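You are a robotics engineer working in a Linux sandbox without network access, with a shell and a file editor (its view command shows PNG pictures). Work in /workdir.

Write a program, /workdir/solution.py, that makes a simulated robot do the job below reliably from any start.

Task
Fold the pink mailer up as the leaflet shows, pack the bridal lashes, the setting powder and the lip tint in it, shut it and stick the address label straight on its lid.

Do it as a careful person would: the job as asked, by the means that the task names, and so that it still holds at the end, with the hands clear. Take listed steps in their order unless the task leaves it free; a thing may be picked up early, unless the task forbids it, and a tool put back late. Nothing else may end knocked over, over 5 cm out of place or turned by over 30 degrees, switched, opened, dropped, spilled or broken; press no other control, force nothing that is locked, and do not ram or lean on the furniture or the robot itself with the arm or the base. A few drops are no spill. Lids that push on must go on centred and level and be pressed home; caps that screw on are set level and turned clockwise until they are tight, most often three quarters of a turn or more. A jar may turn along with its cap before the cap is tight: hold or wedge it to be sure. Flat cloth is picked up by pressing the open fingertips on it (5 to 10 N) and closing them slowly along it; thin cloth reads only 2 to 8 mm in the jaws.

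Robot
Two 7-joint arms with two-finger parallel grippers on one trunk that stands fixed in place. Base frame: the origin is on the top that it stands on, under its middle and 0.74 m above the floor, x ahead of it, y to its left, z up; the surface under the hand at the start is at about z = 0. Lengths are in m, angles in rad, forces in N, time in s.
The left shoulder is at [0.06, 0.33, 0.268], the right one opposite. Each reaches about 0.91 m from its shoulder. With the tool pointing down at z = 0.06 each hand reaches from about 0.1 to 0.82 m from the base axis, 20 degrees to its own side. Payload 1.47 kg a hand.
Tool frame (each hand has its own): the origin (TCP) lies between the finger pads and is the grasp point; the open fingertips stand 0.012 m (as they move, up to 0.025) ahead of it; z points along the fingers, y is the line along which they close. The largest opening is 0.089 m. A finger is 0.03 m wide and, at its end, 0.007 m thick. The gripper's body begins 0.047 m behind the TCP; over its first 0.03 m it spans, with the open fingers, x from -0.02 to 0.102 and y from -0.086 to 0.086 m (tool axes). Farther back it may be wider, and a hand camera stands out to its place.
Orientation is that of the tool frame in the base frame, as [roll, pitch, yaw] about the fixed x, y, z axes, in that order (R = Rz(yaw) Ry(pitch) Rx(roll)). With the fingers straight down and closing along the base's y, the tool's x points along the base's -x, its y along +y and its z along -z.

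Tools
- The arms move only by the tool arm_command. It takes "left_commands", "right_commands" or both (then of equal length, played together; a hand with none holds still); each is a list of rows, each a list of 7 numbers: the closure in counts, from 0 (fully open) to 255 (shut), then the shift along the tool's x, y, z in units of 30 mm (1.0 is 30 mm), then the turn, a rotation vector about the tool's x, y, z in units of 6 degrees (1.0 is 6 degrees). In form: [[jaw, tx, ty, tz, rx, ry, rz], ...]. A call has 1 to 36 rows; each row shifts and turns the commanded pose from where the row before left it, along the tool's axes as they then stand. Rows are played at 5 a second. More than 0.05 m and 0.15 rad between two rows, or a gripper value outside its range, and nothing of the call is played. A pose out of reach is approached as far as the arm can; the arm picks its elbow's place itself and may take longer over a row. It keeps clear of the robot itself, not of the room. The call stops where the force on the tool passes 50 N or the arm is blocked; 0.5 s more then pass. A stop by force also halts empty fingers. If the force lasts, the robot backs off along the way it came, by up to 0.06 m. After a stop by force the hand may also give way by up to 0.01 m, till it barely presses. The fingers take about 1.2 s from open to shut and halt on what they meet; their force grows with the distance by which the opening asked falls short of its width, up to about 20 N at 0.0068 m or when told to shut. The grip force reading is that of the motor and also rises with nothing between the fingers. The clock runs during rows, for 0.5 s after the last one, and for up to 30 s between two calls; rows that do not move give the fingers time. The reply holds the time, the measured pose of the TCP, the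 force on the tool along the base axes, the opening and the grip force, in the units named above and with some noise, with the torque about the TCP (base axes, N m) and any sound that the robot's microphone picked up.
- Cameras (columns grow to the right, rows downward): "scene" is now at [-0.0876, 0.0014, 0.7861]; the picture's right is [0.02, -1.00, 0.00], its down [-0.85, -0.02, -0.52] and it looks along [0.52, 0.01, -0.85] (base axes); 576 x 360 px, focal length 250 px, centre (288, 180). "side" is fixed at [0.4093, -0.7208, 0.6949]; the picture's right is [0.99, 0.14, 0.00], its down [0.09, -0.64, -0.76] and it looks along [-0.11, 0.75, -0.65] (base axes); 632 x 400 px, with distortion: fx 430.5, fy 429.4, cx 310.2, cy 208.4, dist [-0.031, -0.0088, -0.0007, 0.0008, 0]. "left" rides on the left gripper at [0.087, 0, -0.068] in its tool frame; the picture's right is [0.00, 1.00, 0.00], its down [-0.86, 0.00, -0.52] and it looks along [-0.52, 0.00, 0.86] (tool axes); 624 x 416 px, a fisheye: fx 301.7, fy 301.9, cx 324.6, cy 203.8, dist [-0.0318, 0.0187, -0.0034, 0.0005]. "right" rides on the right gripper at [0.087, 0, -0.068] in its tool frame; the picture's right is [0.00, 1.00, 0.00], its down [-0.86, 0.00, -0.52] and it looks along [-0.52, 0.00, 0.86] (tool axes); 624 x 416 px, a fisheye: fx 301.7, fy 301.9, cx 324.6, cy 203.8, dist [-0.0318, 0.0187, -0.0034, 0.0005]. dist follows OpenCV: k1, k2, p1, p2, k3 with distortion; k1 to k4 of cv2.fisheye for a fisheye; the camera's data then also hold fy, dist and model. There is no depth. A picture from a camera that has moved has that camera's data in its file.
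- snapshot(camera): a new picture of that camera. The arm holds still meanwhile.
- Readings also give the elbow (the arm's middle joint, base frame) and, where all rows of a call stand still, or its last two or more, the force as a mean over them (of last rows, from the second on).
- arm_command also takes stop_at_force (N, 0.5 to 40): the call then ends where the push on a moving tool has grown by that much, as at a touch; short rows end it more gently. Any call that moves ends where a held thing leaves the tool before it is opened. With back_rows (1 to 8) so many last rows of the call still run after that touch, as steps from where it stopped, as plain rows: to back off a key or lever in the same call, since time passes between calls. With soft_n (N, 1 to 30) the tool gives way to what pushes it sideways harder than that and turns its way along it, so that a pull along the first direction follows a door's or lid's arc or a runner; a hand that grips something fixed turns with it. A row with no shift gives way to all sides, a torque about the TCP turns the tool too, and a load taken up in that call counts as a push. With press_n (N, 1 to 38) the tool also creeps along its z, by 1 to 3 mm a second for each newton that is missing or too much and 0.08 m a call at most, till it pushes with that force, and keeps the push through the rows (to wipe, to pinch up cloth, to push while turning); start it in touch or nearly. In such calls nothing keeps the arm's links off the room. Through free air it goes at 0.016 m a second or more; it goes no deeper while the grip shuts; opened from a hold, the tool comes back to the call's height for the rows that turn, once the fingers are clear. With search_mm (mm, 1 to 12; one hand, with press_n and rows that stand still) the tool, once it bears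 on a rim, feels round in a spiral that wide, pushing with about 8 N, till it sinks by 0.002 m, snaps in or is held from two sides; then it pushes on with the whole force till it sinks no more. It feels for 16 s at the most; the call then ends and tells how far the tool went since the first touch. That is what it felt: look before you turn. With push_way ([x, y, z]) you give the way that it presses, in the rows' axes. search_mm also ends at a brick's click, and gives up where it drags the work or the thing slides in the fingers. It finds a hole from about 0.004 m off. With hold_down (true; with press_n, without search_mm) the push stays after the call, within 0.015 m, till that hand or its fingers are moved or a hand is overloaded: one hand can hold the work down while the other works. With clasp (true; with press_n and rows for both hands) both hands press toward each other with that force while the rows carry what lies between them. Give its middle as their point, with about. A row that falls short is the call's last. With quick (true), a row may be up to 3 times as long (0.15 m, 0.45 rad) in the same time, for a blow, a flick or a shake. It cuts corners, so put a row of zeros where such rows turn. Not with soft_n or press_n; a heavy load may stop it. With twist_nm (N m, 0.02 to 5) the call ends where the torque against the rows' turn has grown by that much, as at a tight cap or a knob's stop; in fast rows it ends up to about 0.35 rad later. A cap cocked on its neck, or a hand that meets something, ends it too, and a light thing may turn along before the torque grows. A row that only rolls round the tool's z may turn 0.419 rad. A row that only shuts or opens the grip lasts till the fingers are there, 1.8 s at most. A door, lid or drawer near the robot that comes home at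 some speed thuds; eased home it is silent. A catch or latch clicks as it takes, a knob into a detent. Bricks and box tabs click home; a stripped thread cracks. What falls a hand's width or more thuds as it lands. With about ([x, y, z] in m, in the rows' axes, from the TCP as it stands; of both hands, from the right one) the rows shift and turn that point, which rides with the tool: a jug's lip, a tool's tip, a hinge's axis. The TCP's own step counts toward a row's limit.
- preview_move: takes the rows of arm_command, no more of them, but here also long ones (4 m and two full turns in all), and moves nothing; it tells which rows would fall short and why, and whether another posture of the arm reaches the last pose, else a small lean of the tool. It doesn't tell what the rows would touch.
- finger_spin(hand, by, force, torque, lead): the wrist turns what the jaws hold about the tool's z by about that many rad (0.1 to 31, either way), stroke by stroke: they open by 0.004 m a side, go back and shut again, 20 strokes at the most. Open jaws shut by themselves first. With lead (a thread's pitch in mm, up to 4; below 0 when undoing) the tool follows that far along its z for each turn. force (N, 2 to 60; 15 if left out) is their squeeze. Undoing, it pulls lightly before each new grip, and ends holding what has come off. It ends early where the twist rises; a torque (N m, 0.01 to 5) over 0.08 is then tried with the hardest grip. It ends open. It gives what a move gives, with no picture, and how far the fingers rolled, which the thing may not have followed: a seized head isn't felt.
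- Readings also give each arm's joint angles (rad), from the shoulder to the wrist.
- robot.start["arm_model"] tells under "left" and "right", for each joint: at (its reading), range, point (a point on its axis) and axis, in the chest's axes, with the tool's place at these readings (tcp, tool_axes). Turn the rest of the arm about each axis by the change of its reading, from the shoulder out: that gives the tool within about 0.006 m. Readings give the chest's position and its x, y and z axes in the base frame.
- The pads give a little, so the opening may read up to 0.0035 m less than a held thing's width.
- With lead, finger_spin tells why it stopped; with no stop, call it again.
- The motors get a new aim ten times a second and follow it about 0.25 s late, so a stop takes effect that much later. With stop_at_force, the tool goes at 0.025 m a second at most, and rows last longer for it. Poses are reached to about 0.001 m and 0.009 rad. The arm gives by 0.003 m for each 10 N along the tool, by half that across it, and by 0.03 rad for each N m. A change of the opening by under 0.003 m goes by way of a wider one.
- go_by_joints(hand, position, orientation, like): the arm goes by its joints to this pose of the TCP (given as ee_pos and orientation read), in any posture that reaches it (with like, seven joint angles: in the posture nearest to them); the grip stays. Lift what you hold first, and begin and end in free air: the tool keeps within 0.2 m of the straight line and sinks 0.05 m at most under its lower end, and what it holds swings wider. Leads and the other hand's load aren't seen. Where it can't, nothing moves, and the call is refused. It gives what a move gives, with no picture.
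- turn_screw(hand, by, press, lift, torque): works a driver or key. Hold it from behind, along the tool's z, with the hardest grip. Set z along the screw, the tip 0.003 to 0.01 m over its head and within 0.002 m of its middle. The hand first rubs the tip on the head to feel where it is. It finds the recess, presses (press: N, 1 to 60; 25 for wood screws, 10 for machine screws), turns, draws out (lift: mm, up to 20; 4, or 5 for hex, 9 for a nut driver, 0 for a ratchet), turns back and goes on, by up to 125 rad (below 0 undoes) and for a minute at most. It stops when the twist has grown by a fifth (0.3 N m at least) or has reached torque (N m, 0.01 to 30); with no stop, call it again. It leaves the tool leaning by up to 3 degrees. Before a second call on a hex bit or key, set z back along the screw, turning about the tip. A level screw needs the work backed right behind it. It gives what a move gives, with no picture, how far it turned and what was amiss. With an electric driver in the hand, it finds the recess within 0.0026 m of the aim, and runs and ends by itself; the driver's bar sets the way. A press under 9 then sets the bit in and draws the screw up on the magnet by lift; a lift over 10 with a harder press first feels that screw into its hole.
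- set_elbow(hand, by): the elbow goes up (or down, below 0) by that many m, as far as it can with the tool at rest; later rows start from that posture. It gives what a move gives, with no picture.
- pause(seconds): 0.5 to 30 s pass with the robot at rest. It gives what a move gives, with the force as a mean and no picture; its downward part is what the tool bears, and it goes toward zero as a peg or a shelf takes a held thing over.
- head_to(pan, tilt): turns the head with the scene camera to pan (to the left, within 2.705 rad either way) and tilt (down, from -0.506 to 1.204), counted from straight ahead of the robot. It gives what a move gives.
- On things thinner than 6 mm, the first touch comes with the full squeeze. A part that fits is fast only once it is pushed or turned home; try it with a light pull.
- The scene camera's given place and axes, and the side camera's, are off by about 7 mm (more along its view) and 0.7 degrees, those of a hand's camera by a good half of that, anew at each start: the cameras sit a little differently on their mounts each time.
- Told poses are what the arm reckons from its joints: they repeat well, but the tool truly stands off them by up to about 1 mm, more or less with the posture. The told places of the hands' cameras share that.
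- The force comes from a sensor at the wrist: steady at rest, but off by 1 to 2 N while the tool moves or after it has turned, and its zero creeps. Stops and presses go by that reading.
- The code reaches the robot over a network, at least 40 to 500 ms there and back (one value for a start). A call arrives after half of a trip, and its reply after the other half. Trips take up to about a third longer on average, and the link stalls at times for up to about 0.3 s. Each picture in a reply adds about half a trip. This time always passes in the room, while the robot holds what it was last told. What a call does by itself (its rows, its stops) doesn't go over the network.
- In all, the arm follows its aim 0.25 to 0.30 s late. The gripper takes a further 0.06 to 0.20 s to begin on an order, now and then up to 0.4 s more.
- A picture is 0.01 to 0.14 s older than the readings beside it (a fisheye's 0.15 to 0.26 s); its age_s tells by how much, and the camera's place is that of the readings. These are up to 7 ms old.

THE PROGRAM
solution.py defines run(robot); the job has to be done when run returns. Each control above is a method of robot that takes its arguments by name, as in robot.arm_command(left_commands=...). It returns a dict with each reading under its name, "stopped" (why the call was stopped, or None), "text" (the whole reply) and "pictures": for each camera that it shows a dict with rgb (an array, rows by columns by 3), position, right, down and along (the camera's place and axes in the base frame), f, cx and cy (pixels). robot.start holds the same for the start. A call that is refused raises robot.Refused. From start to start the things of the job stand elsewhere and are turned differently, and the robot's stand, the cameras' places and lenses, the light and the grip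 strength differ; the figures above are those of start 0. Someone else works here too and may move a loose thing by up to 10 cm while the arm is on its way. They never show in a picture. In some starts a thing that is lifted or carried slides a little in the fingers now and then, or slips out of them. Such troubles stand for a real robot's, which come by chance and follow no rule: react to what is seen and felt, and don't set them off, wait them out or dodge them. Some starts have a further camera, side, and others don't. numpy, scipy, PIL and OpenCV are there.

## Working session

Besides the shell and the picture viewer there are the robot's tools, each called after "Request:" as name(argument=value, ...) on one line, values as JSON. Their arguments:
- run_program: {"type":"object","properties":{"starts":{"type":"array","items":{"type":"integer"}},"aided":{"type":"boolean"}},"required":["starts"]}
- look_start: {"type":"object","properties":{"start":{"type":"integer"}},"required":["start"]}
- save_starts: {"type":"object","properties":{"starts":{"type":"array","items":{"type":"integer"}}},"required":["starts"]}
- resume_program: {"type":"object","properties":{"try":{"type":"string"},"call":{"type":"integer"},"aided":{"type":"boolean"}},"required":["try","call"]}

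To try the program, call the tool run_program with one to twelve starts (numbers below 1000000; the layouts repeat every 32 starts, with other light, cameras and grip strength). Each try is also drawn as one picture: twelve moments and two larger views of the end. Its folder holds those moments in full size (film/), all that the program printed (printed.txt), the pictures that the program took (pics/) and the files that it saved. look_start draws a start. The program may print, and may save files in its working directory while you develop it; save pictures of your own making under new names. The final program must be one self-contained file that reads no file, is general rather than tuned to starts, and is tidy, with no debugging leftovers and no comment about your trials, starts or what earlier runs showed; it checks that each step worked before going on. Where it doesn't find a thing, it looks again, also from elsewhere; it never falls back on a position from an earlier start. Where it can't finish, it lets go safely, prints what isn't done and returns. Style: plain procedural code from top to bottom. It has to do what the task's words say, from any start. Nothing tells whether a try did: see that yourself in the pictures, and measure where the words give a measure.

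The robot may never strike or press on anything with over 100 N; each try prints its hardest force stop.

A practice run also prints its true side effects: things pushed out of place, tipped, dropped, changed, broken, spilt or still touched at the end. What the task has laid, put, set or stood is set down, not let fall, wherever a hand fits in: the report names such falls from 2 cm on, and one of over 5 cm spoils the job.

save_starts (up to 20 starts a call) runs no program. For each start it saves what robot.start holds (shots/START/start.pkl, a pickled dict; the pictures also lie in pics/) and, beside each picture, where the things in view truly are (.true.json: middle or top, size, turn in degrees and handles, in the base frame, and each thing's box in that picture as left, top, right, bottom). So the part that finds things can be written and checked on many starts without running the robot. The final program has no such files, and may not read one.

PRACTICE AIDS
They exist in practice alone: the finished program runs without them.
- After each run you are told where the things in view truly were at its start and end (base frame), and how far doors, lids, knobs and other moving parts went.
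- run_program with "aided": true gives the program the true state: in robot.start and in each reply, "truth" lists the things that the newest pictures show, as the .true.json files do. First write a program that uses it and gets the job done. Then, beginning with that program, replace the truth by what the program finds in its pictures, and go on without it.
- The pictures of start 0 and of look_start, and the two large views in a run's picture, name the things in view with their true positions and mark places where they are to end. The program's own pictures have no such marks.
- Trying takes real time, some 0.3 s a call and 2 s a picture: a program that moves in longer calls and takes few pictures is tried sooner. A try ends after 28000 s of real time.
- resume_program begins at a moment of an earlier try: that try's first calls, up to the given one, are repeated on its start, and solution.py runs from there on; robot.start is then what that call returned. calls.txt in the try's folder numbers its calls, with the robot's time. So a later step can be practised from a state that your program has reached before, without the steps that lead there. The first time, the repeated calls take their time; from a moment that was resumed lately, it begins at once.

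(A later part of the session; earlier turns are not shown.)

```bash
cd /workdir && ls runs | tail -5 && wc -l dev/*.py && cat dev/core.py dev/room.py
```

```text
087_start1
087_start3
087_start4
087_start5
088_start1
   26 dev/arm.py
  282 dev/core.py
   97 dev/dbg.py
  118 dev/dry.py
  302 dev/fold.py
   69 dev/main.py
   18 dev/mk.py
   13 dev/off.py
  155 dev/room.py
  242 dev/see.py
  230 dev/shut.py
   46 dev/vis.py
 1598 total
import re
from collections import defaultdict
from contextlib import suppress

import cv2
import numpy as np
from scipy import ndimage
from scipy.spatial.transform import Rotation

HANDS = ('left', 'right')
SIDES = (1, -1)
SHOULDER = {'left': np.array([60.0, 330.0, 268.0]), 'right': np.array([60.0, -330.0, 268.0])}
FINGERS_DOWN = np.diag([1.0, -1.0, -1.0])
UP = np.array([0.0, 0.0, 1.0])
OPEN = 88.8
TIP = (0, 0, 25)
ROOM_CORNER = np.array([-500, -800, 0])
FRONT_CREASE, BACK_CREASE = np.array([0, -51.5, 1.5]), np.array([0, 51.5, 1.5])
HAND_BALLS = np.array([(0, 0, 8, 20), (0, 30, -35, 25), (0, -30, -35, 25), (0, 0, -75, 52), (-35, 0, -100, 30), (89, 0, -80, 28),
                       (0, 0, -160, 45), (0, 0, -240, 55)], float)
POWDER, LASHES, TINT, LABEL = 'setting powder', 'bridal lashes', 'lip tint', 'address label'
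SIZE = {POWDER: (56, 56, 17), LASHES: (100, 50, 17), TINT: (105, 24, 19), LABEL: (89, 44, 0)}
TOP = {POWDER: 21, LASHES: 21, TINT: 23, LABEL: 76}

S = {'aim': {}, 'gap': {}, 'table': {}, 'things': {}, 'carrier': None, 'load': None, 'packed': [], 'clicked': False, 'retreat': None, 'reviewed': None}
M = defaultdict(float)


class Failed(Exception):
    pass


def expect(condition, trouble):
    if not condition:
        raise Failed(trouble)


# ---------------------------------------------------------------- geometry

def turn(axis, degrees):
    if isinstance(axis, str):
        axis = np.eye(3)['xyz'.index(axis)]
    return cv2.Rodrigues(np.radians(degrees) * np.array(axis, float))[0]


def heading(degrees):
    return np.array([np.cos(np.radians(degrees)), np.sin(np.radians(degrees)), 0.0])


def wrap(degrees, period=360):
    return (degrees + period / 2) % period - period / 2


def mailer_place():
    return np.array([M['x'], M['y'], M['yaw']])


def mailer_axes():
    return turn('z', M['yaw'])


def to_base(points):
    return np.asarray(points, float) @ mailer_axes().T + (M['x'], M['y'], 0)


def to_mailer(points):
    return (np.asarray(points, float) - (M['x'], M['y'], 0)) @ mailer_axes()


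def squared(yaw):
    """The nearest yaw at which the mailer lies square across the robot's front."""
    return yaw - wrap(yaw - 90, 180)


def hand_on(side, yaw=None):
    """The hand on the mailer's right (+1) or left (-1)."""
    return 'left' if side * heading(yaw or M['yaw'])[1] > 0 else 'right'


def side_of(hand):
    return 1 if hand_on(1) == hand else -1


def partner(hand):
    return HANDS[hand == 'left']


def nearer_hand(name):
    return HANDS[int(S['things'][name][0][1] < 0)]


def tool(azimuth, pitch=0, roll=0):
    """Tool axes with the camera toward the azimuth; pitch swings the fingers that way, roll to its left."""
    return turn('z', azimuth) @ FINGERS_DOWN @ turn('y', pitch) @ turn('x', roll)


def at(point, axes, spot=TIP):
    """The pose that puts a spot of the tool on a point of the mailer's frame."""
    axes = mailer_axes() @ axes
    return to_base(point) - axes @ np.array(spot, float), axes


def swung(where, pivot, axis, degrees):
    """A pose turned about an axis of the mailer's frame."""
    rotation = mailer_axes() @ turn(axis, degrees) @ mailer_axes().T
    return to_base(pivot) + rotation @ (where[0] - to_base(pivot)), rotation @ where[1]


def ahead(gap):
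    """How far the fingertips stand ahead of the TCP at an opening."""
    return np.sqrt(55 ** 2 - (gap / 2 - 9) ** 2) - 29.3


# ---------------------------------------------------------------- motion

def note(reply):
    S['reply'] = reply
    S['clicked'] |= 'click' in reply.get('text', '')
    return reply


def pose(hand):
    reply = S['reply']
    return 1000 * np.array(reply[hand + '_ee_pos']), Rotation.from_euler('xyz', reply[hand + '_orientation']).as_matrix()


def force(hand):
    return np.array(S['reply'].get(hand + '_mean force', S['reply'][hand + '_force']))


def opening(hand):
    return 1000 * S['reply'][hand + '_opening']


def wait(seconds):
    note(S['robot'].pause(seconds=seconds))


def line(start, end, step=45.0, swing=0.14):
    shift = end[0] - start[0]
    spin = Rotation.from_matrix(start[1].T @ end[1]).as_rotvec()
    count = max(1, int(np.ceil(max(np.linalg.norm(shift) / step, np.linalg.norm(spin) / swing) - 1e-6)))
    return [(start[0] + shift * k / count, start[1] @ Rotation.from_rotvec(spin * k / count).as_matrix(), *end[2:])
            for k in range(1, count + 1)]


def play(ways, step=45.0, **options):
    """Moves the hands through their waypoints (position, axes[, opening]). Tells whether they got through."""
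    paths, S['retreat'] = {}, None
    for hand, way in ways.items():
        paths[hand], gap = [], S['gap'][hand]
        for start, end in zip([S['aim'][hand]] + way, way):
            gap = end[2] if len(end) > 2 else gap
            paths[hand] += line(start, (*end[:2], gap), step)
    first, length = 0, max(len(path) for path in paths.values())
    while first < length:
        commands = {}
        for hand, path in paths.items():
            rows = commands[hand + '_commands'] = []
            for k in range(first, min(length, first + 36)):
                position, axes, S['gap'][hand] = path[min(k, len(path) - 1)]
                before, frame = S['aim'][hand]
                rows.append([float(np.clip(255 * (1 - S['gap'][hand] / OPEN), 0, 255))]
                            + (frame.T @ (position - before) / 30).tolist()
                            + (Rotation.from_matrix(frame.T @ axes).as_rotvec(degrees=True) / 6).tolist())
                S['aim'][hand] = (position, axes)
        reply = note(S['robot'].arm_command(**commands, **options))
        cut = re.search(r'(?:stopped|out of reach).*?row (\d+)', reply['text'])
        first += int(cut.group(1)) if cut else 36
        if cut or reply['stopped']:
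            settle(*HANDS if reply['stopped'] else paths)
            if 'left the tool' not in reply['text']:
                S['retreat'] = {hand: path[:first][::-1] for hand, path in paths.items()}
                return False
        elif 'press_n' in options:
            for hand in paths:
                S['aim'][hand] = shifted(pose(hand), -force(hand) / [2, 2, 3])
    return True


def move(ways, **options):
    expect(play(ways, **options), 'a hand was stopped on its way')


def shifted(where, by):
    return where[0] + np.array(by, float), where[1]


def nudge(hand, by, **options):
    return play({hand: [shifted(S['aim'][hand], by)]}, **options)


def settle(*hands):
    """Takes the measured pose of hands in free air as their aim."""
    for hand in hands:
        S['aim'][hand] = pose(hand)


def twist_and_lean(hand, where):
    """Splits an attitude into a turn about the vertical, within the wrist's range, and a lean."""
    along = where[1][:, 2]
    axis = np.cross(-UP, along)
    lean = axis / (np.linalg.norm(axis) + 1e-12) * np.arccos(np.clip(-along[2], -1, 1))
    side = Rotation.from_rotvec(-lean).apply(where[1][:, 0])
    out = where[0] - 247 * along - SHOULDER[hand]
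    radial = np.degrees(np.arctan2(out[1], out[0]))
    return radial + wrap(np.degrees(np.arctan2(side[1], side[0])) - radial), lean


def balls(where):
    return where[0] + HAND_BALLS[:, :3] @ where[1].T


def clear_of(other, where):
    """The pose, shifted level as far as it takes to keep clear of the other hand."""
    away = (balls(where) - balls(other)).mean(0) * [1, 1, 0]
    for shift in range(0, 150, 5):
        moved = shifted(where, shift * away / np.linalg.norm(away))
        if (np.linalg.norm(balls(moved)[:, None] - balls(other), axis=2) - HAND_BALLS[:, 3] - HAND_BALLS[:, 3:]).min() > 25:
            break
    return moved


def route(hand, goal, height, other=None):
    """Waypoints up to a height that clears the mailer, across and down to the goal."""
    start = S['aim'][hand]
    (twist0, lean0), (twist1, lean1) = twist_and_lean(hand, start), twist_and_lean(hand, goal)
    swing = np.hypot(np.radians(twist1 - twist0), np.linalg.norm(lean1 - lean0))
    card = to_base(np.vstack([outline[1] for outline in folded(M).values()]))
    across = []
    for share in np.linspace(0, 1, 2 + int(max(np.linalg.norm(goal[0] - start[0]) / 45, swing / 0.13))):
        lean = Rotation.from_rotvec(lean0 + (lean1 - lean0) * share).as_matrix()
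        where = start[0] + (goal[0] - start[0]) * share, lean @ tool(twist0 + (twist1 - twist0) * share)
        for centre, radius in zip(balls(where), HAND_BALLS[:, 3] + 10):
            under = card[np.linalg.norm((card - centre)[:, :2], axis=1) < radius, 2]
            height = max(height, under.max(initial=0) + radius + where[0][2] - centre[2])
        across.append(where)
    across = [(np.maximum(position, (-np.inf, -np.inf, height)), axes) for position, axes in across]
    if other:
        across[1:-1] = [clear_of(other, where) for where in across[1:-1]]
    return across[:1] + [(*where, *goal[2:]) for where in across[1:]] + [goal]


def travel(goals, height=130):
    idle = [S['aim'][hand] for hand in HANDS if hand not in goals]
    done = play({hand: route(hand, goal, height, *idle) for hand, goal in goals.items()})
    settle(*goals)
    expect(done, 'an arm could not get to its place')


def straighten(hand):
    """Untwists an arm whose upper link has wound round on the way."""
    joints = S['reply'][hand + '_joint angles']
    if abs(joints[2]) > 0.5:
        position, axes = pose(hand)
        out = position - 247 * axes[:, 2] - SHOULDER[hand]
        radial = np.arctan2(out[1], out[0])
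        twist, mirror = radial - np.radians(twist_and_lean(hand, (position, axes))[0]), -np.sign(SHOULDER[hand][1])
        like = [mirror * radial, joints[1], 0, joints[3], 0, joints[5], mirror * twist]
        note(S['robot'].go_by_joints(hand=hand, position=(position / 1000).tolist(), like=like,
                                     orientation=Rotation.from_matrix(axes).as_euler('xyz').tolist()))
        settle(hand)


def hold(hand, against=(0, 0, 0), push=30):
    """Presses the card down under the fingertips, by stages, leaning against the push to come."""
    wanted, stiffness = force(hand) + mailer_axes() @ against + push * UP, 3
    for _ in range(16):
        excess = force(hand) - wanted
        if abs(excess).max() < 3.5:
            break
        step = np.clip(excess / (4, 4, stiffness), -2.5, 2.5)
        move({hand: [shifted(S['aim'][hand], step)] * 3})
        if step[2] < -2:
            stiffness = max(stiffness, (wanted + excess - force(hand))[2] / step[2])
    expect(excess[2] > -push / 2, 'the fingers found nothing to press on')


def let_up(hand, by=20):
    play({hand: [shifted(pose(hand), UP * by)]})
    settle(hand)



# ---------------------------------------------------------------- the room on the table

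def park(hand, y=None):
    """Takes a hand high up beside the mailer, with its camera on it."""
    y = M['y'] if y is None else y
    position = np.array([np.clip(M['x'], 270, 400), y + 250 * np.sign(SHOULDER[hand][1]), 260])
    azimuth = np.degrees(np.arctan2(position[1] - y, position[0] - M['x']))
    if np.linalg.norm(position - S['aim'][hand][0]) > 45:
        travel({hand: (position, tool(azimuth), OPEN)})
        straighten(hand)


def review(*creases):
    """Parks the free hands and finds the mailer again."""
    for hand in HANDS:
        if hand != S['carrier']:
            park(hand)
    if S['reviewed'] is not S['reply']:
        locate(*creases)
        S['reviewed'] = S['reply']


def look_from(*stands, middle=0):
    """Views of both hands from mirrored stands (x, y, z, azimuth, pitch)."""
    views = []
    for x, y, z, azimuth, pitch in stands:
        travel({hand: (np.array([x, middle + side * y, z], float), tool(side * azimuth, pitch), OPEN) for hand, side in zip(HANDS, SIDES)})
        views += look(*HANDS)
    return views


def search(names, views):
    """Finds things in the views, and looks from more places while one is missing."""
    for stand in ((320, 360, 250, 0, 15), (230, 560, 250, 25, 10), (250, 170, 220, -30, 0), (130, 570, 220, 70, 10), (400, 470, 220, 60, 5), None):
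        missing = []
        for name in names:
            found = find(views, name, TOP[name], S['things'][TINT][0] if name == POWDER and TINT in S['things'] else None)
            if found:
                S['things'][name] = found
            else:
                missing.append(name)
        if not missing:
            return
        if stand:
            views += look_from(stand)
    raise Failed(f'the {missing[0]} was not found')


def survey():
    """Finds everything, learns how the cameras sit from the flat blank, and maps the free room."""
    views = look_from((320, 360, 250, 0, 15), (230, 560, 250, 25, 10))
    scene = look('scene')
    expect(find_blank(scene[0]) > 0.6, 'the flat mailer was not found')
    near = look_from((290, 150, 200, -25, 5), (310, 250, 260, 85, 0), middle=M['y']) + scene
    fit(near + views[:2], {'x': 30, 'y': 30, 'yaw': 10, **{(camera, k): (4 if k < 3 else 2) * (1 if camera in HANDS else 2)
                                                           for camera in S['table'] for k in range(6)}})
    expect(bareness(near) < 0.03, 'the mailer did not lie still')
    views += near
    search((LABEL, LASHES, TINT, POWDER), views)
    map_room(views)


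def map_room(views):
    """Notes where the table ends, and how far each place above it is from the nearest obstacle."""
    x, y, z = np.meshgrid(*(np.arange(low, high + 1, 10.0) for low, high in zip(ROOM_CORNER, (1100, 800, 400))), indexing='ij', sparse=True)

    def outside(name, back, length, width):
        centre, yaw = S['things'][name]
        local = (x - centre[0] + 1j * (y - centre[1])) * np.exp(-1j * np.radians(yaw))
        return np.maximum(abs(local.real) - length / 2, abs(local.imag - back) - width / 2)

    tray, feeder = outside(TINT, 0, 160, 260), outside(LABEL, 50, 120, 140)
    robot = (np.hypot(x, y) < 52) & (z < 65) | (abs(y) < 25) & (x < np.where(z < 125, 75, 55 - z / 8))
    robot |= np.hypot(x - 60, abs(y) - 330) < np.where(z < 180, 64, 115)
    votes = sum(from_above(view, view['green'] | (silhouette(view, M) > 0), (300, 0, 0), 800, 10).T for view in views)
    taken = ndimage.binary_opening(votes < 1.3, np.ones((4, 4)))[..., None] & ~ndimage.binary_dilation(robot[..., :1], iterations=2)
    taken &= np.minimum(tray, feeder) > 20
    far = x[(x > 330) & (taken[:, abs(y.ravel()) < 200].mean(1, keepdims=True) > 0.15) | (x > 600)].min() - 5
    if heading(M['yaw'])[1] < 0:
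        # The mailer's lid points to the leaflet, which leans away from it.
        height, S['edge'] = np.maximum(55 * taken, np.minimum(28 * np.cumsum(taken & (x > far), 0), 270)), np.inf
    else:
        height, S['edge'] = 55 * (taken & (x < far - 10)), far
    solid = (z < height) | (tray < 4) & (z < 25) | (feeder < 4) & (z < 85) | robot & (z > 15)
    S['room'] = ndimage.distance_transform_edt(~solid, 10) - 5


def placed(points, places):
    """Points of the mailer's frame in the base frame, for many places (x, y, yaw) of the mailer."""
    flat = (points @ [1, 1j, 0]) * np.exp(1j * np.radians(places[..., 2:])) + places[..., :1] + 1j * places[..., 1:2]
    return np.stack(np.broadcast_arrays(flat.real, flat.imag, points[:, 2]), -1)


def clearance(points, places):
    cells = np.moveaxis(placed(points, places) - ROOM_CORNER, -1, 0) / 10
    return ndimage.map_coordinates(S['room'], cells, order=1, mode='nearest')


def hand_margin(hand, where, places, facing):
    """How much reach, wrist turn and room a hand has to spare in a pose that rides with the mailer."""
    wrist = placed(to_mailer([where[0] - 247 * where[1][:, 2]]), places)[..., 0, :] - SHOULDER[hand]
    distance, radial = np.linalg.norm(wrist, axis=-1), np.degrees(np.arctan2(wrist[..., 1], wrist[..., 0]))
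    azimuth, middle = twist_and_lean(hand, where)[0] - M['yaw'], -45 * np.sign(SHOULDER[hand][1])
    twist = wrap(azimuth + facing - middle) + places[..., 2] - facing - wrap(radial - middle)
    room = (clearance(to_mailer(balls(where)), places) - HAND_BALLS[:, 3]).min(-1)
    return np.minimum.reduce([distance - 222, 655 - distance, 2 * (166 - abs(twist)), room])


def table_margin(points, places):
    return S['edge'] - placed(np.array([(x, y, 0) for x, y in points]), places)[..., 0].max(-1)


def card_margin(bends, places):
    points = np.vstack([outline[1] for outline in folded({**M, **bends}).values()])
    points = points[np.unique(np.round(points / 25), axis=0, return_index=True)[1]]
    return clearance(points, places).min(-1)


def make_room(needs, pressed=((0, -15),), bends=(), facing=None):
    """Slides the gripped mailer to the nearest place where the hands can take the needed poses and the card can bend.

    The needs list poses by the side of the hand. The pressed points of the mailer have to be over the table.
    """
    hand, start = S['carrier'], mailer_place()
    facing = facing or squared(M['yaw'])
    needs = {side: needs.get(side, []) + ([front_grip(side)] if M['front'] > 45 else []) for side in SIDES}
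    spans = (24, 22, 12 if abs(wrap(M['yaw'] - facing)) < 90 else 46)
    places = start + np.stack(np.meshgrid(*(np.arange(-n, n + 1) for n in spans), indexing='ij'), -1) * (10, 10, 5)
    passing = np.minimum.reduce([card_margin({}, places), table_margin([(0, 20)], places), hand_margin(hand, S['aim'][hand], places, squared(M['yaw']))])
    askew = wrap(places[..., 2] - facing)
    margin = np.minimum.reduce([passing, table_margin(pressed, places), 5 * (55 - abs(askew))]
                               + [card_margin(bend, places) for bend in bends]
                               + [hand_margin(hand_on(side, facing), where, places, places[..., 2] - askew)
                                  for side in needs for where in needs[side]])
    toll, cost = 1 + np.minimum(passing - 8, 0) ** 2 / 4, np.full(margin.shape, 1e6)
    cost[spans] = 0
    strides = np.linalg.norm(np.indices((3, 3, 3)) - 1, axis=0)
    for _ in range(2 * max(spans)):
        cost = np.minimum(cost, ndimage.grey_erosion(cost, structure=-strides, mode='nearest') + toll)
    cells = [np.array(np.unravel_index((np.minimum(margin, 12) - cost / 8).argmax(), cost.shape))]
    if margin[spans] > min(margin[tuple(cells[0])] - 3, 6):
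        return
    cost = np.pad(cost, 1, constant_values=1e6)
    while tuple(cells[-1]) != spans:
        around = cost[tuple(slice(k, k + 3) for k in cells[-1])] + strides
        cells.append(cells[-1] - 1 + np.unravel_index(around.argmin(), around.shape))
    path = np.array([places[tuple(cell)] for cell in cells[::-1]])
    park(partner(hand), path[:, 1].min() if hand == 'left' else path[:, 1].max())
    spot, attitude = to_mailer([S['aim'][hand][0]]), mailer_axes().T @ S['aim'][hand][1]
    move({hand: [(placed(spot, place)[0], turn('z', place[2]) @ attitude) for place in path]})
    M['x'], M['y'], M['yaw'] = path[-1]
    check_grip()
    review()
```

```bash
cd /workdir && cat dev/fold.py dev/main.py
```

```text
# ---------------------------------------------------------------- holding the mailer

def outward(side, pitch=0, lean=0):
    """Tool axes with the camera toward a side; the hand leans toward the mailer's front."""
    return tool(90 - 90 * side, pitch, lean * side)


def check_grip():
    expect(1.5 < opening(S['carrier']) < 10, 'the card is not in the fingers')


def let_go(hand, gap=40, back=45):
    grip = S['aim'][hand]
    move({hand: [(*grip, gap), shifted(grip, -back * grip[1][:, 2])]})
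    settle(hand)


def release():
    hand, S['carrier'] = S['carrier'], None
    if hand:
        let_go(hand, 24 if S['packed'] else 40)


def front_grip(side, offset=0, pitch=-20):
    return at(FRONT_CREASE + (offset * side, 0, 38), outward(side, pitch))


def grip_front(side, *manner):
    """Makes the hand on that side the carrier: it pinches the front wall."""
    hand = hand_on(side)
    if S['carrier'] != hand:
        release()
        review('front')
        upright = front_grip(side, *manner)
        grip = swung(swung(upright, FRONT_CREASE, 'x', M['base']), BACK_CREASE, 'x', -M['base'])
        travel({hand: (*shifted(grip, -50 * grip[1][:, 2]), 24 if S['packed'] else 66)})
        S['carrier'] = hand
        move({hand: [grip, (*grip, 0), upright]})
        check_grip()
        M.update(front=90, base=0)


# ---------------------------------------------------------------- folding

def raise_flap(worker, crease, length, angles, lean):
    """Works the two fingers under the edge of a flat flap, one after the other, and folds it over till it sets."""
    out, side, gap, rise = np.sign(crease[1]), side_of(worker), 44, 8
    half, level = gap / 2 + 2.3, np.zeros(3)

    def behind(angle, lap, inset=0, pitch=0, roll=0, yaw=0):
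        axes = tool(-90, out * pitch) @ turn('z', out * side * yaw) @ turn('x', side * roll)
        edge = (0, out * (length - inset + half * np.sin(np.radians(abs(yaw)))), -1.5)
        spot = (16 * out, 0, ahead(gap) - lap + half * np.tan(np.radians(roll)))
        return at(crease + turn('x', out * angle) @ edge + level, axes, spot)

    beside = behind(0, 0, -5, yaw=3)
    travel({worker: (*shifted(beside, 5 * UP), gap)})
    nudge(worker, -11 * UP, step=2, stop_at_force=5)
    level[2] = pose(worker)[0][2] - beside[0][2] + 0.4
    expect(abs(level[2]) < 3, 'the fingers did not meet the table beside the flap')
    hold(partner(worker), (0, -3 * out, 0))
    move({worker: [behind(0, 0, -1, yaw=3)]})
    roll, lifted = np.degrees(np.arcsin(rise / 2 / half)), np.degrees(rise / length)
    way = [behind(0, 0, yaw=3)] * 4 + [behind(0, 0, roll=roll * k, yaw=3) for k in (0.5, 1)]
    way += [behind(0, 0, roll=roll, yaw=yaw) for yaw in (0, -3, -3)]
    way += [behind(lifted * (1 + k), rise, roll=roll * (1 - k), yaw=-3) for k in (0.5, 1)]
    way += [behind(angle, rise) for angle in np.linspace(2 * lifted, 35, 7)[1:]]
    move({worker: way}, press_n=7, push_way=[float(out), 0, 0])
    way = [behind(a, 8 + (a - 35) / 6, pitch=lean * (a - 35) / 62) for a in (45, 60, 75, 90)]
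    way += [behind(a, 0, 17, lean) for a in angles]
    move({worker: way})
    wait(7)
    move({worker: way[-2::-1]})
    let_up(partner(worker))
    settle(worker)


def raise_front(side):
    review('front')
    travel({hand_on(side): (*at((55 * side, 22, 6), tool(-90)), 0)})
    raise_flap(hand_on(-side), FRONT_CREASE - (45 * side, 0, 0), 68.8, (105, 120, 132, 142), 25)
    M['front'] = 80
    review('front')
    expect(M['front'] > 70, 'the front wall does not stand')


def raise_tuck(side):
    """Stands the tuck flap up as a handle."""
    review()
    travel({hand_on(-side): (*at((-60 * side, 140, 6), tool(-90, -12)), 0)})
    raise_flap(hand_on(side), np.array([28 * side, 220.1, 1.5]), 61.9, (105, 118), 12)
    M['tuck'] = 68
    review('tuck')
    expect(M['tuck'] > 50, 'the tuck flap does not stand')


def lift_lid(side):
    """Creases the back wall by lifting the lid by its tuck flap, and draws the mailer out to where its front wall is free."""
    lifter, holder = hand_on(side), hand_on(-side)

    def on_front():
        return at((-55 * side, -60, 6), tool(-90))

    def raised(angle):
        attitude = turn('x', -14)
        return at(BACK_CREASE + turn('x', angle) @ (20 * side, 168.6, 0) + attitude @ (0, 0, 30), attitude @ outward(side, -15))

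    review('tuck')
    travel({lifter: (*shifted(raised(0), -45 * raised(0)[1][:, 2]), 50)})
    S['carrier'] = lifter
    move({lifter: [raised(0), (*raised(0), 0)]})
    check_grip()
    M['tuck'] = 76
    make_room({side: [raised(50), raised(100)], -side: [on_front()]}, bends=[{'back': 100, 'tuck': -24}])
    travel({holder: (*on_front(), 0)})
    hold(holder, (0, -2, 0))
    move({lifter: [raised(angle) for angle in range(10, 101, 10)]})
    wait(6)
    move({lifter: [raised(angle) for angle in (90, 80, 70, 58)]})
    let_up(holder)
    M.update(back=58, tuck=18)
    check_grip()
    review('back', 'lid', 'tuck')
    expect(M['back'] > 45, 'the back wall is not creased')
    make_room({-side: [at((-55 * side, 22, 6), tool(-90))],
               side: [at((45 * side, y, z), tool(-90, pitch)) for y, z, pitch in ((-142, 0, 0), (-105, 48, -10), (-70, 48, -22))]})
    release()


def lever_back(side):
    """Creases the back wall by swinging the base up by its front wall."""
    lifter, holder = hand_on(side), hand_on(-side)

    def on_back():
        return at((-55 * side, 90, 7), outward(-side, 0, -5))

    def raised(*angles):
        return [swung(swung(S['aim'][lifter], FRONT_CREASE, 'x', 0.67 * angle), BACK_CREASE, 'x', -angle) for angle in angles]

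    grip_front(side, 55, -5)
    make_room({side: raised(34, 68), -side: [on_back()]}, [(-55 * side, 70)], [{'back': 12}, {'back': 28}])
    up, down, home = raised(11, 22, 33, 44, 55, 68), raised(58, 46, 34), raised(22, 10, 0)
    travel({holder: (*on_back(), 0)})
    hold(holder, push=27)
    move({lifter: up})
    wait(2)
    move({lifter: down})
    let_up(holder, 100)
    move({lifter: home})
    M['back'] = 27
    check_grip()
    review('back')
    expect(M['back'] > 18, 'the back wall is not creased')


def push_back(side):
    """Pushes the lid up by the root of its wing, then presses the creased back wall far over, so that it springs back to upright."""
    holder, worker = hand_on(-side), hand_on(side)

    def on_base():
        return at((-70 * side, -28, 5), tool(-90, -17), (16, 0, 25))

    def behind(x, radius, angle, lean, lap=0, above=0):
        axes = tool(90, -lean, side * np.interp(x, (0, 100), (0, 10)))
        position, axes = at(BACK_CREASE + (x * side, 0, above) + turn('x', angle) @ (0, radius, -1.5), axes, (-16, 0, 25 - lap))
        return position, axes @ turn('z', -90 * side * (lap > 0))

    def pushing():
        rest = min(M['back'], 68)
        way = [behind(104, 180, rest - 2 - rest ** 2 / 600, 8, 30)]
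        way += [behind(104, 155, angle, np.interp(angle, (45, 60, 75, 90), (8, 10, 14, 22)), lap)
                for angle, lap in zip(np.linspace(rest + 5, 90, 5), (30, 24, 20, 18, 18))]
        way += [behind(*p) for p in ((98, 128, 98, 22), (60, 115, 100, 22), (-10, 90, 100, 22))]
        return way + [behind(-55, *p) for p in ((69, 103, 22, 0, 13), (69, 116, 22, 0, 11), (69, 130, 24, 0, 7), (60, 143, 26), (58, 152, 27))]

    def leaving():
        return [behind(-55, 56, a, 26) for a in (152, 135, 115, 95, 65)] + [behind(-10, 90, 35, 24), behind(20, 140, 28, 15)]

    review('back', 'lid')
    if M['back'] > 79:
        return
    grip_front(side, 55, -5)
    make_room({side: pushing() + leaving(), -side: [on_base()]}, [(-70 * side, -28), (-55 * side, -28)],
              [{'back': angle} for angle in (120, 148)])
    move({worker: [swung(S['aim'][worker], FRONT_CREASE, 'x', 18)]})
    travel({holder: (*on_base(), 0)})
    hold(holder, (0, -3, 0))
    release()
    travel({worker: (*pushing()[0], 0)})
    free = force(worker)
    move({worker: pushing()[1:]})
    expect((force(worker) - free)[2] > 5, 'the lid slipped off the fingers')
    let_up(holder, 12)
    move({holder: [shifted(S['aim'][holder], mailer_axes() @ by) for by in ((0, -15, 30), (-110 * side, -25, 50))]})
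    nudge(worker, mailer_axes() @ (0, 1, -15), step=5)
    M.update({'front': 75, 'back': 86, 'lid': -25, ('back ear', 1): -24, ('back ear', -1): -24})
    nudge(holder, mailer_axes() @ (-60 * side, 0, 40))
    park(holder)
    wait(3)
    move({worker: leaving()})
    settle(worker)
    review('front', 'back', 'lid', 'tuck')
    expect(M['back'] > 79, 'the back wall does not stand')


def behind_ear(side, wall, angle, reach=37, clear=0):
    """The pose that pushes the ear of the back (+1) or front (-1) wall to an angle. A wall that is still loose gives way."""
    sine, cosine = heading(angle)[1::-1]
    give = np.interp(angle, (0, 90, 170), (0, 0.6, 2)) * (wall > 0 and M['outer', -side] < 45)
    off = 1.5 + (5 if wall > 0 else 8) * abs(cosine) + clear
    point = (side * (90 + reach * cosine + off * max(0, sine)), wall * (51.5 - reach * sine + off * cosine + give),
             np.interp(angle, (30, 150), (28 if wall > 0 else 22, 17)))
    lean = np.interp(angle, (30, 150), (0, 25 if wall > 0 else -10))
    return at(point, outward(side, np.interp(angle, (10, 70, 150), (-40 if wall > 0 else -25, -25, -15)), lean), (-16, 0, 25))


def ear_way(side, wall):
    start = ((-40, 64, 22), (-40, 33, 22), (-25, 35, 5)) if wall > 0 else ((0, 58, 20), (0, 37, 20))
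    way = [behind_ear(side, wall, *p) for p in start] + [behind_ear(side, wall, a) for a in (0, 30, 60, 90, 120, 145, 160, 170)]
    return [shifted(way[1], 40 * side * heading(M['yaw'])) if wall > 0 else way[0]] + way[1:]


def fold_ears(side):
    worker = hand_on(side)
    make_room({side: ear_way(side, 1)[::2] + ear_way(side, -1)[::3]}, [(88 * side, -10), (0, -15)])
    travel({worker: (*ear_way(side, 1)[0], 0)})
    for wall, name in ((1, 'back ear'), (-1, 'front ear')):
        move({worker: ear_way(side, wall)})
        wait(4)
        move({worker: [behind_ear(side, wall, a) for a in (150, 120, 90, 60)] + [behind_ear(side, wall, 30, 70)]})
        M[name, side] = 90


def right_back_wall(side):
    """Pushes the back wall upright again by the lid's edge, since folding its ear leans it out."""
    def pushing():
        return [at((45 * side, y, z), tool(-90, 5), (16, 0, 25)) for y, z in ((225, 125), (200, 140), (170, 165), (120, 188), (70, 195))]

    make_room({side: pushing()})
    way = pushing()
    travel({hand_on(side): (*way[0], 0)})
    move({hand_on(side): way})
    move({hand_on(side): way[:1:-1] + [shifted(way[1], 35 * UP)]})


def roll_side(side):
    """Tilts the mailer to get under a side flap, raises it and rolls it over the ears till its tab is at the slot."""
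    holder, worker = hand_on(-side), hand_on(side)
    loose = M['outer', -side] < 45
    far = 236.4 if loose else 94.8
    tilt = np.degrees(np.arcsin(65 / (far + 93.3)))

    def tilted(share, lean):
        return swung(swung(grip, FRONT_CREASE, 'x', lean * loose), (-far * side, 0, 1.5), 'y', -side * tilt * share)

    def under(share, angle, clear=0):
        x, z, _ = (far + 93.3) * heading(tilt * share) + 143 * heading(angle)
        return at((side * (x - far + clear), -5, z), tool(-90, 0, -20 * side), (0, 13 * side, -10))

    def over(x, z, gap, lean):
        return (*at((side * x, -3, z), tool(-90, 0, -lean * side), (0, gap / 2 * side, ahead(gap))), gap)

    def wedge(z, span, gap=15):
        return over(94.8 - span, z, gap, -np.degrees((gap - span) / (71 - z)))

    make_room({side: [under(1, tilt - 4, 25), under(0, 55), over(55, 19, 40, 0), wedge(24, 5)]},
              [(88 * side, -10), (0, -15), (-far * side, 0)])
    grip = S['aim'][holder]
    travel({worker: (*shifted(under(1, tilt - 4, 25), 70 * UP), 0)})
    move({holder: [tilted(0, 10), tilted(1, 10)]})
    check_grip()
    move({worker: [under(1, tilt - 4, 25), under(1, tilt - 4, 5)]})
    steps = ((1, tilt + 4, 10), (1, 30, 10), (0.67, 37, 10), (0.33, 45, 10), (0, 55, 10), (0, 65, 5), (0, 76, 0), (0, 88, 0))
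    move({worker: [under(share, angle) for share, angle, _ in steps], holder: [tilted(share, lean) for share, _, lean in steps]})
    check_grip()
    move({worker: [over(*p) for p in ((90, 108, 15, 20), (78, 104, 30, 20), (66, 96, 40, 20), (59, 84, 40, 20), (58, 70, 40, 20),
                                      (57, 55, 40, 15), (56, 42, 40, 8), (55, 32, 40, 0), (55, 19, 40, 0))]
          + [wedge(*p) for p in ((19, 32, 32), (20, 24, 25), (22, 18, 20), (24, 12), (24, 12), (24, 12))]})
    move({worker: [wedge(*p) for p in ((26, 10), (27, 8), (27, 6), (24, 5), (18, 6), (17, 10), (18, 14))]}, step=1)
    let_go(worker, 30, 72)
    M.update({(name, side): 90 for name in ('outer', 'top', 'inner')})


def press_tab(side):
    worker = hand_on(side)
    move({worker: [(*at((88 * side, -5, 92), tool(-90)), 0), at((88 * side, -5, 77), tool(-90))]})
    move({worker: [S['aim'][worker]] * 8}, press_n=14)
    let_up(worker)


def make_side(side):
    grip_front(-side)
    fold_ears(side)
    if M['outer', -side] < 45:
        right_back_wall(side)
    S['clicked'] = False
    roll_side(side)
    press_tab(side)
    review('back', 'lid')
    expect(S['clicked'], 'the side wall did not click home')


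# ---------------------------------------------------------------- the job

def withdraw():
    """Backs out of a stopped move, puts back what a hand carries, lets go of the mailer and takes both hands up and aside."""
    load, S['load'], S['carrier'] = S['load'], None, None
    if S['retreat']:
        play(S['retreat'])
    if load and opening(load[0]) > 10:
        set_down(*load)
    for hand in HANDS:
        where = pose(hand)
        if where[0][2] < 240:
            play({hand: [(*where, max(opening(hand), 24)), shifted(where, 20 * UP - 30 * where[1][:, 2])]})
    for hand in HANDS:
        park(hand)


def attempt(aim, step, *arguments):
    """Runs a step, up to three times. Tells whether it worked."""
    for _ in range(3):
        try:
            step(*arguments)
            return True
        except (Failed, S['robot'].Refused) as trouble:
            print(f'Trying to {aim}: {trouble}.')
        with suppress(Failed, S['robot'].Refused):
            withdraw()
    return False


def turn_round(side):
    grip_front(side)
    make_room({hand: [at((0, 4, 20), axes) for axes in (tool(-90), outward(hand))] for hand in SIDES}, facing=90)


def plan():
    """The steps of the job. Which wall is creased first depends on whether the lid lies toward the robot or away from it."""
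    first, near = side_of(nearer_hand(TINT)), side_of(HANDS[int(M['y'] < 0)])
    sides = [('lock one side', make_side, first), ('lock the other side', make_side, -first)]
    if hand_on(1) == 'left':
        folding = [('raise the front wall', raise_front, 1), ('crease the back wall', lever_back, -1),
                   ('raise the back wall', push_back, -1), *sides]
    else:
        folding = [('lift the tuck flap', raise_tuck, near), ('crease the back wall', lift_lid, near),
                   ('raise the front wall', raise_front, -near), ('raise the back wall', push_back, near), *sides,
                   ('turn the mailer round', turn_round, first)]
    return [*folding, *[(f'pack the {name}', pack, name) for name in (POWDER, LASHES, TINT)],
            ('fold one wing', fold_wing, -1), ('fold the other wing', fold_wing, 1), ('bend the tuck flap', bend_tuck, 1),
            ('shut the lid', close_lid, -1), ('stick the label on', stick_label)]


def run(robot):
    S['robot'] = robot
    note(robot.start)
    settle(*HANDS)
    S['gap'] = {hand: opening(hand) for hand in HANDS}
    if not attempt('find the things', survey):
        print('Nothing is done.')
        return
    steps = plan()
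    while steps and attempt(*steps[0]):
        steps.pop(0)
    if steps:
        print('Not done: ' + ', '.join(step[0] for step in steps) + '.')
    else:
        attempt('clear the hands', withdraw)
        print('The mailer is folded, packed, shut and labelled.')
```

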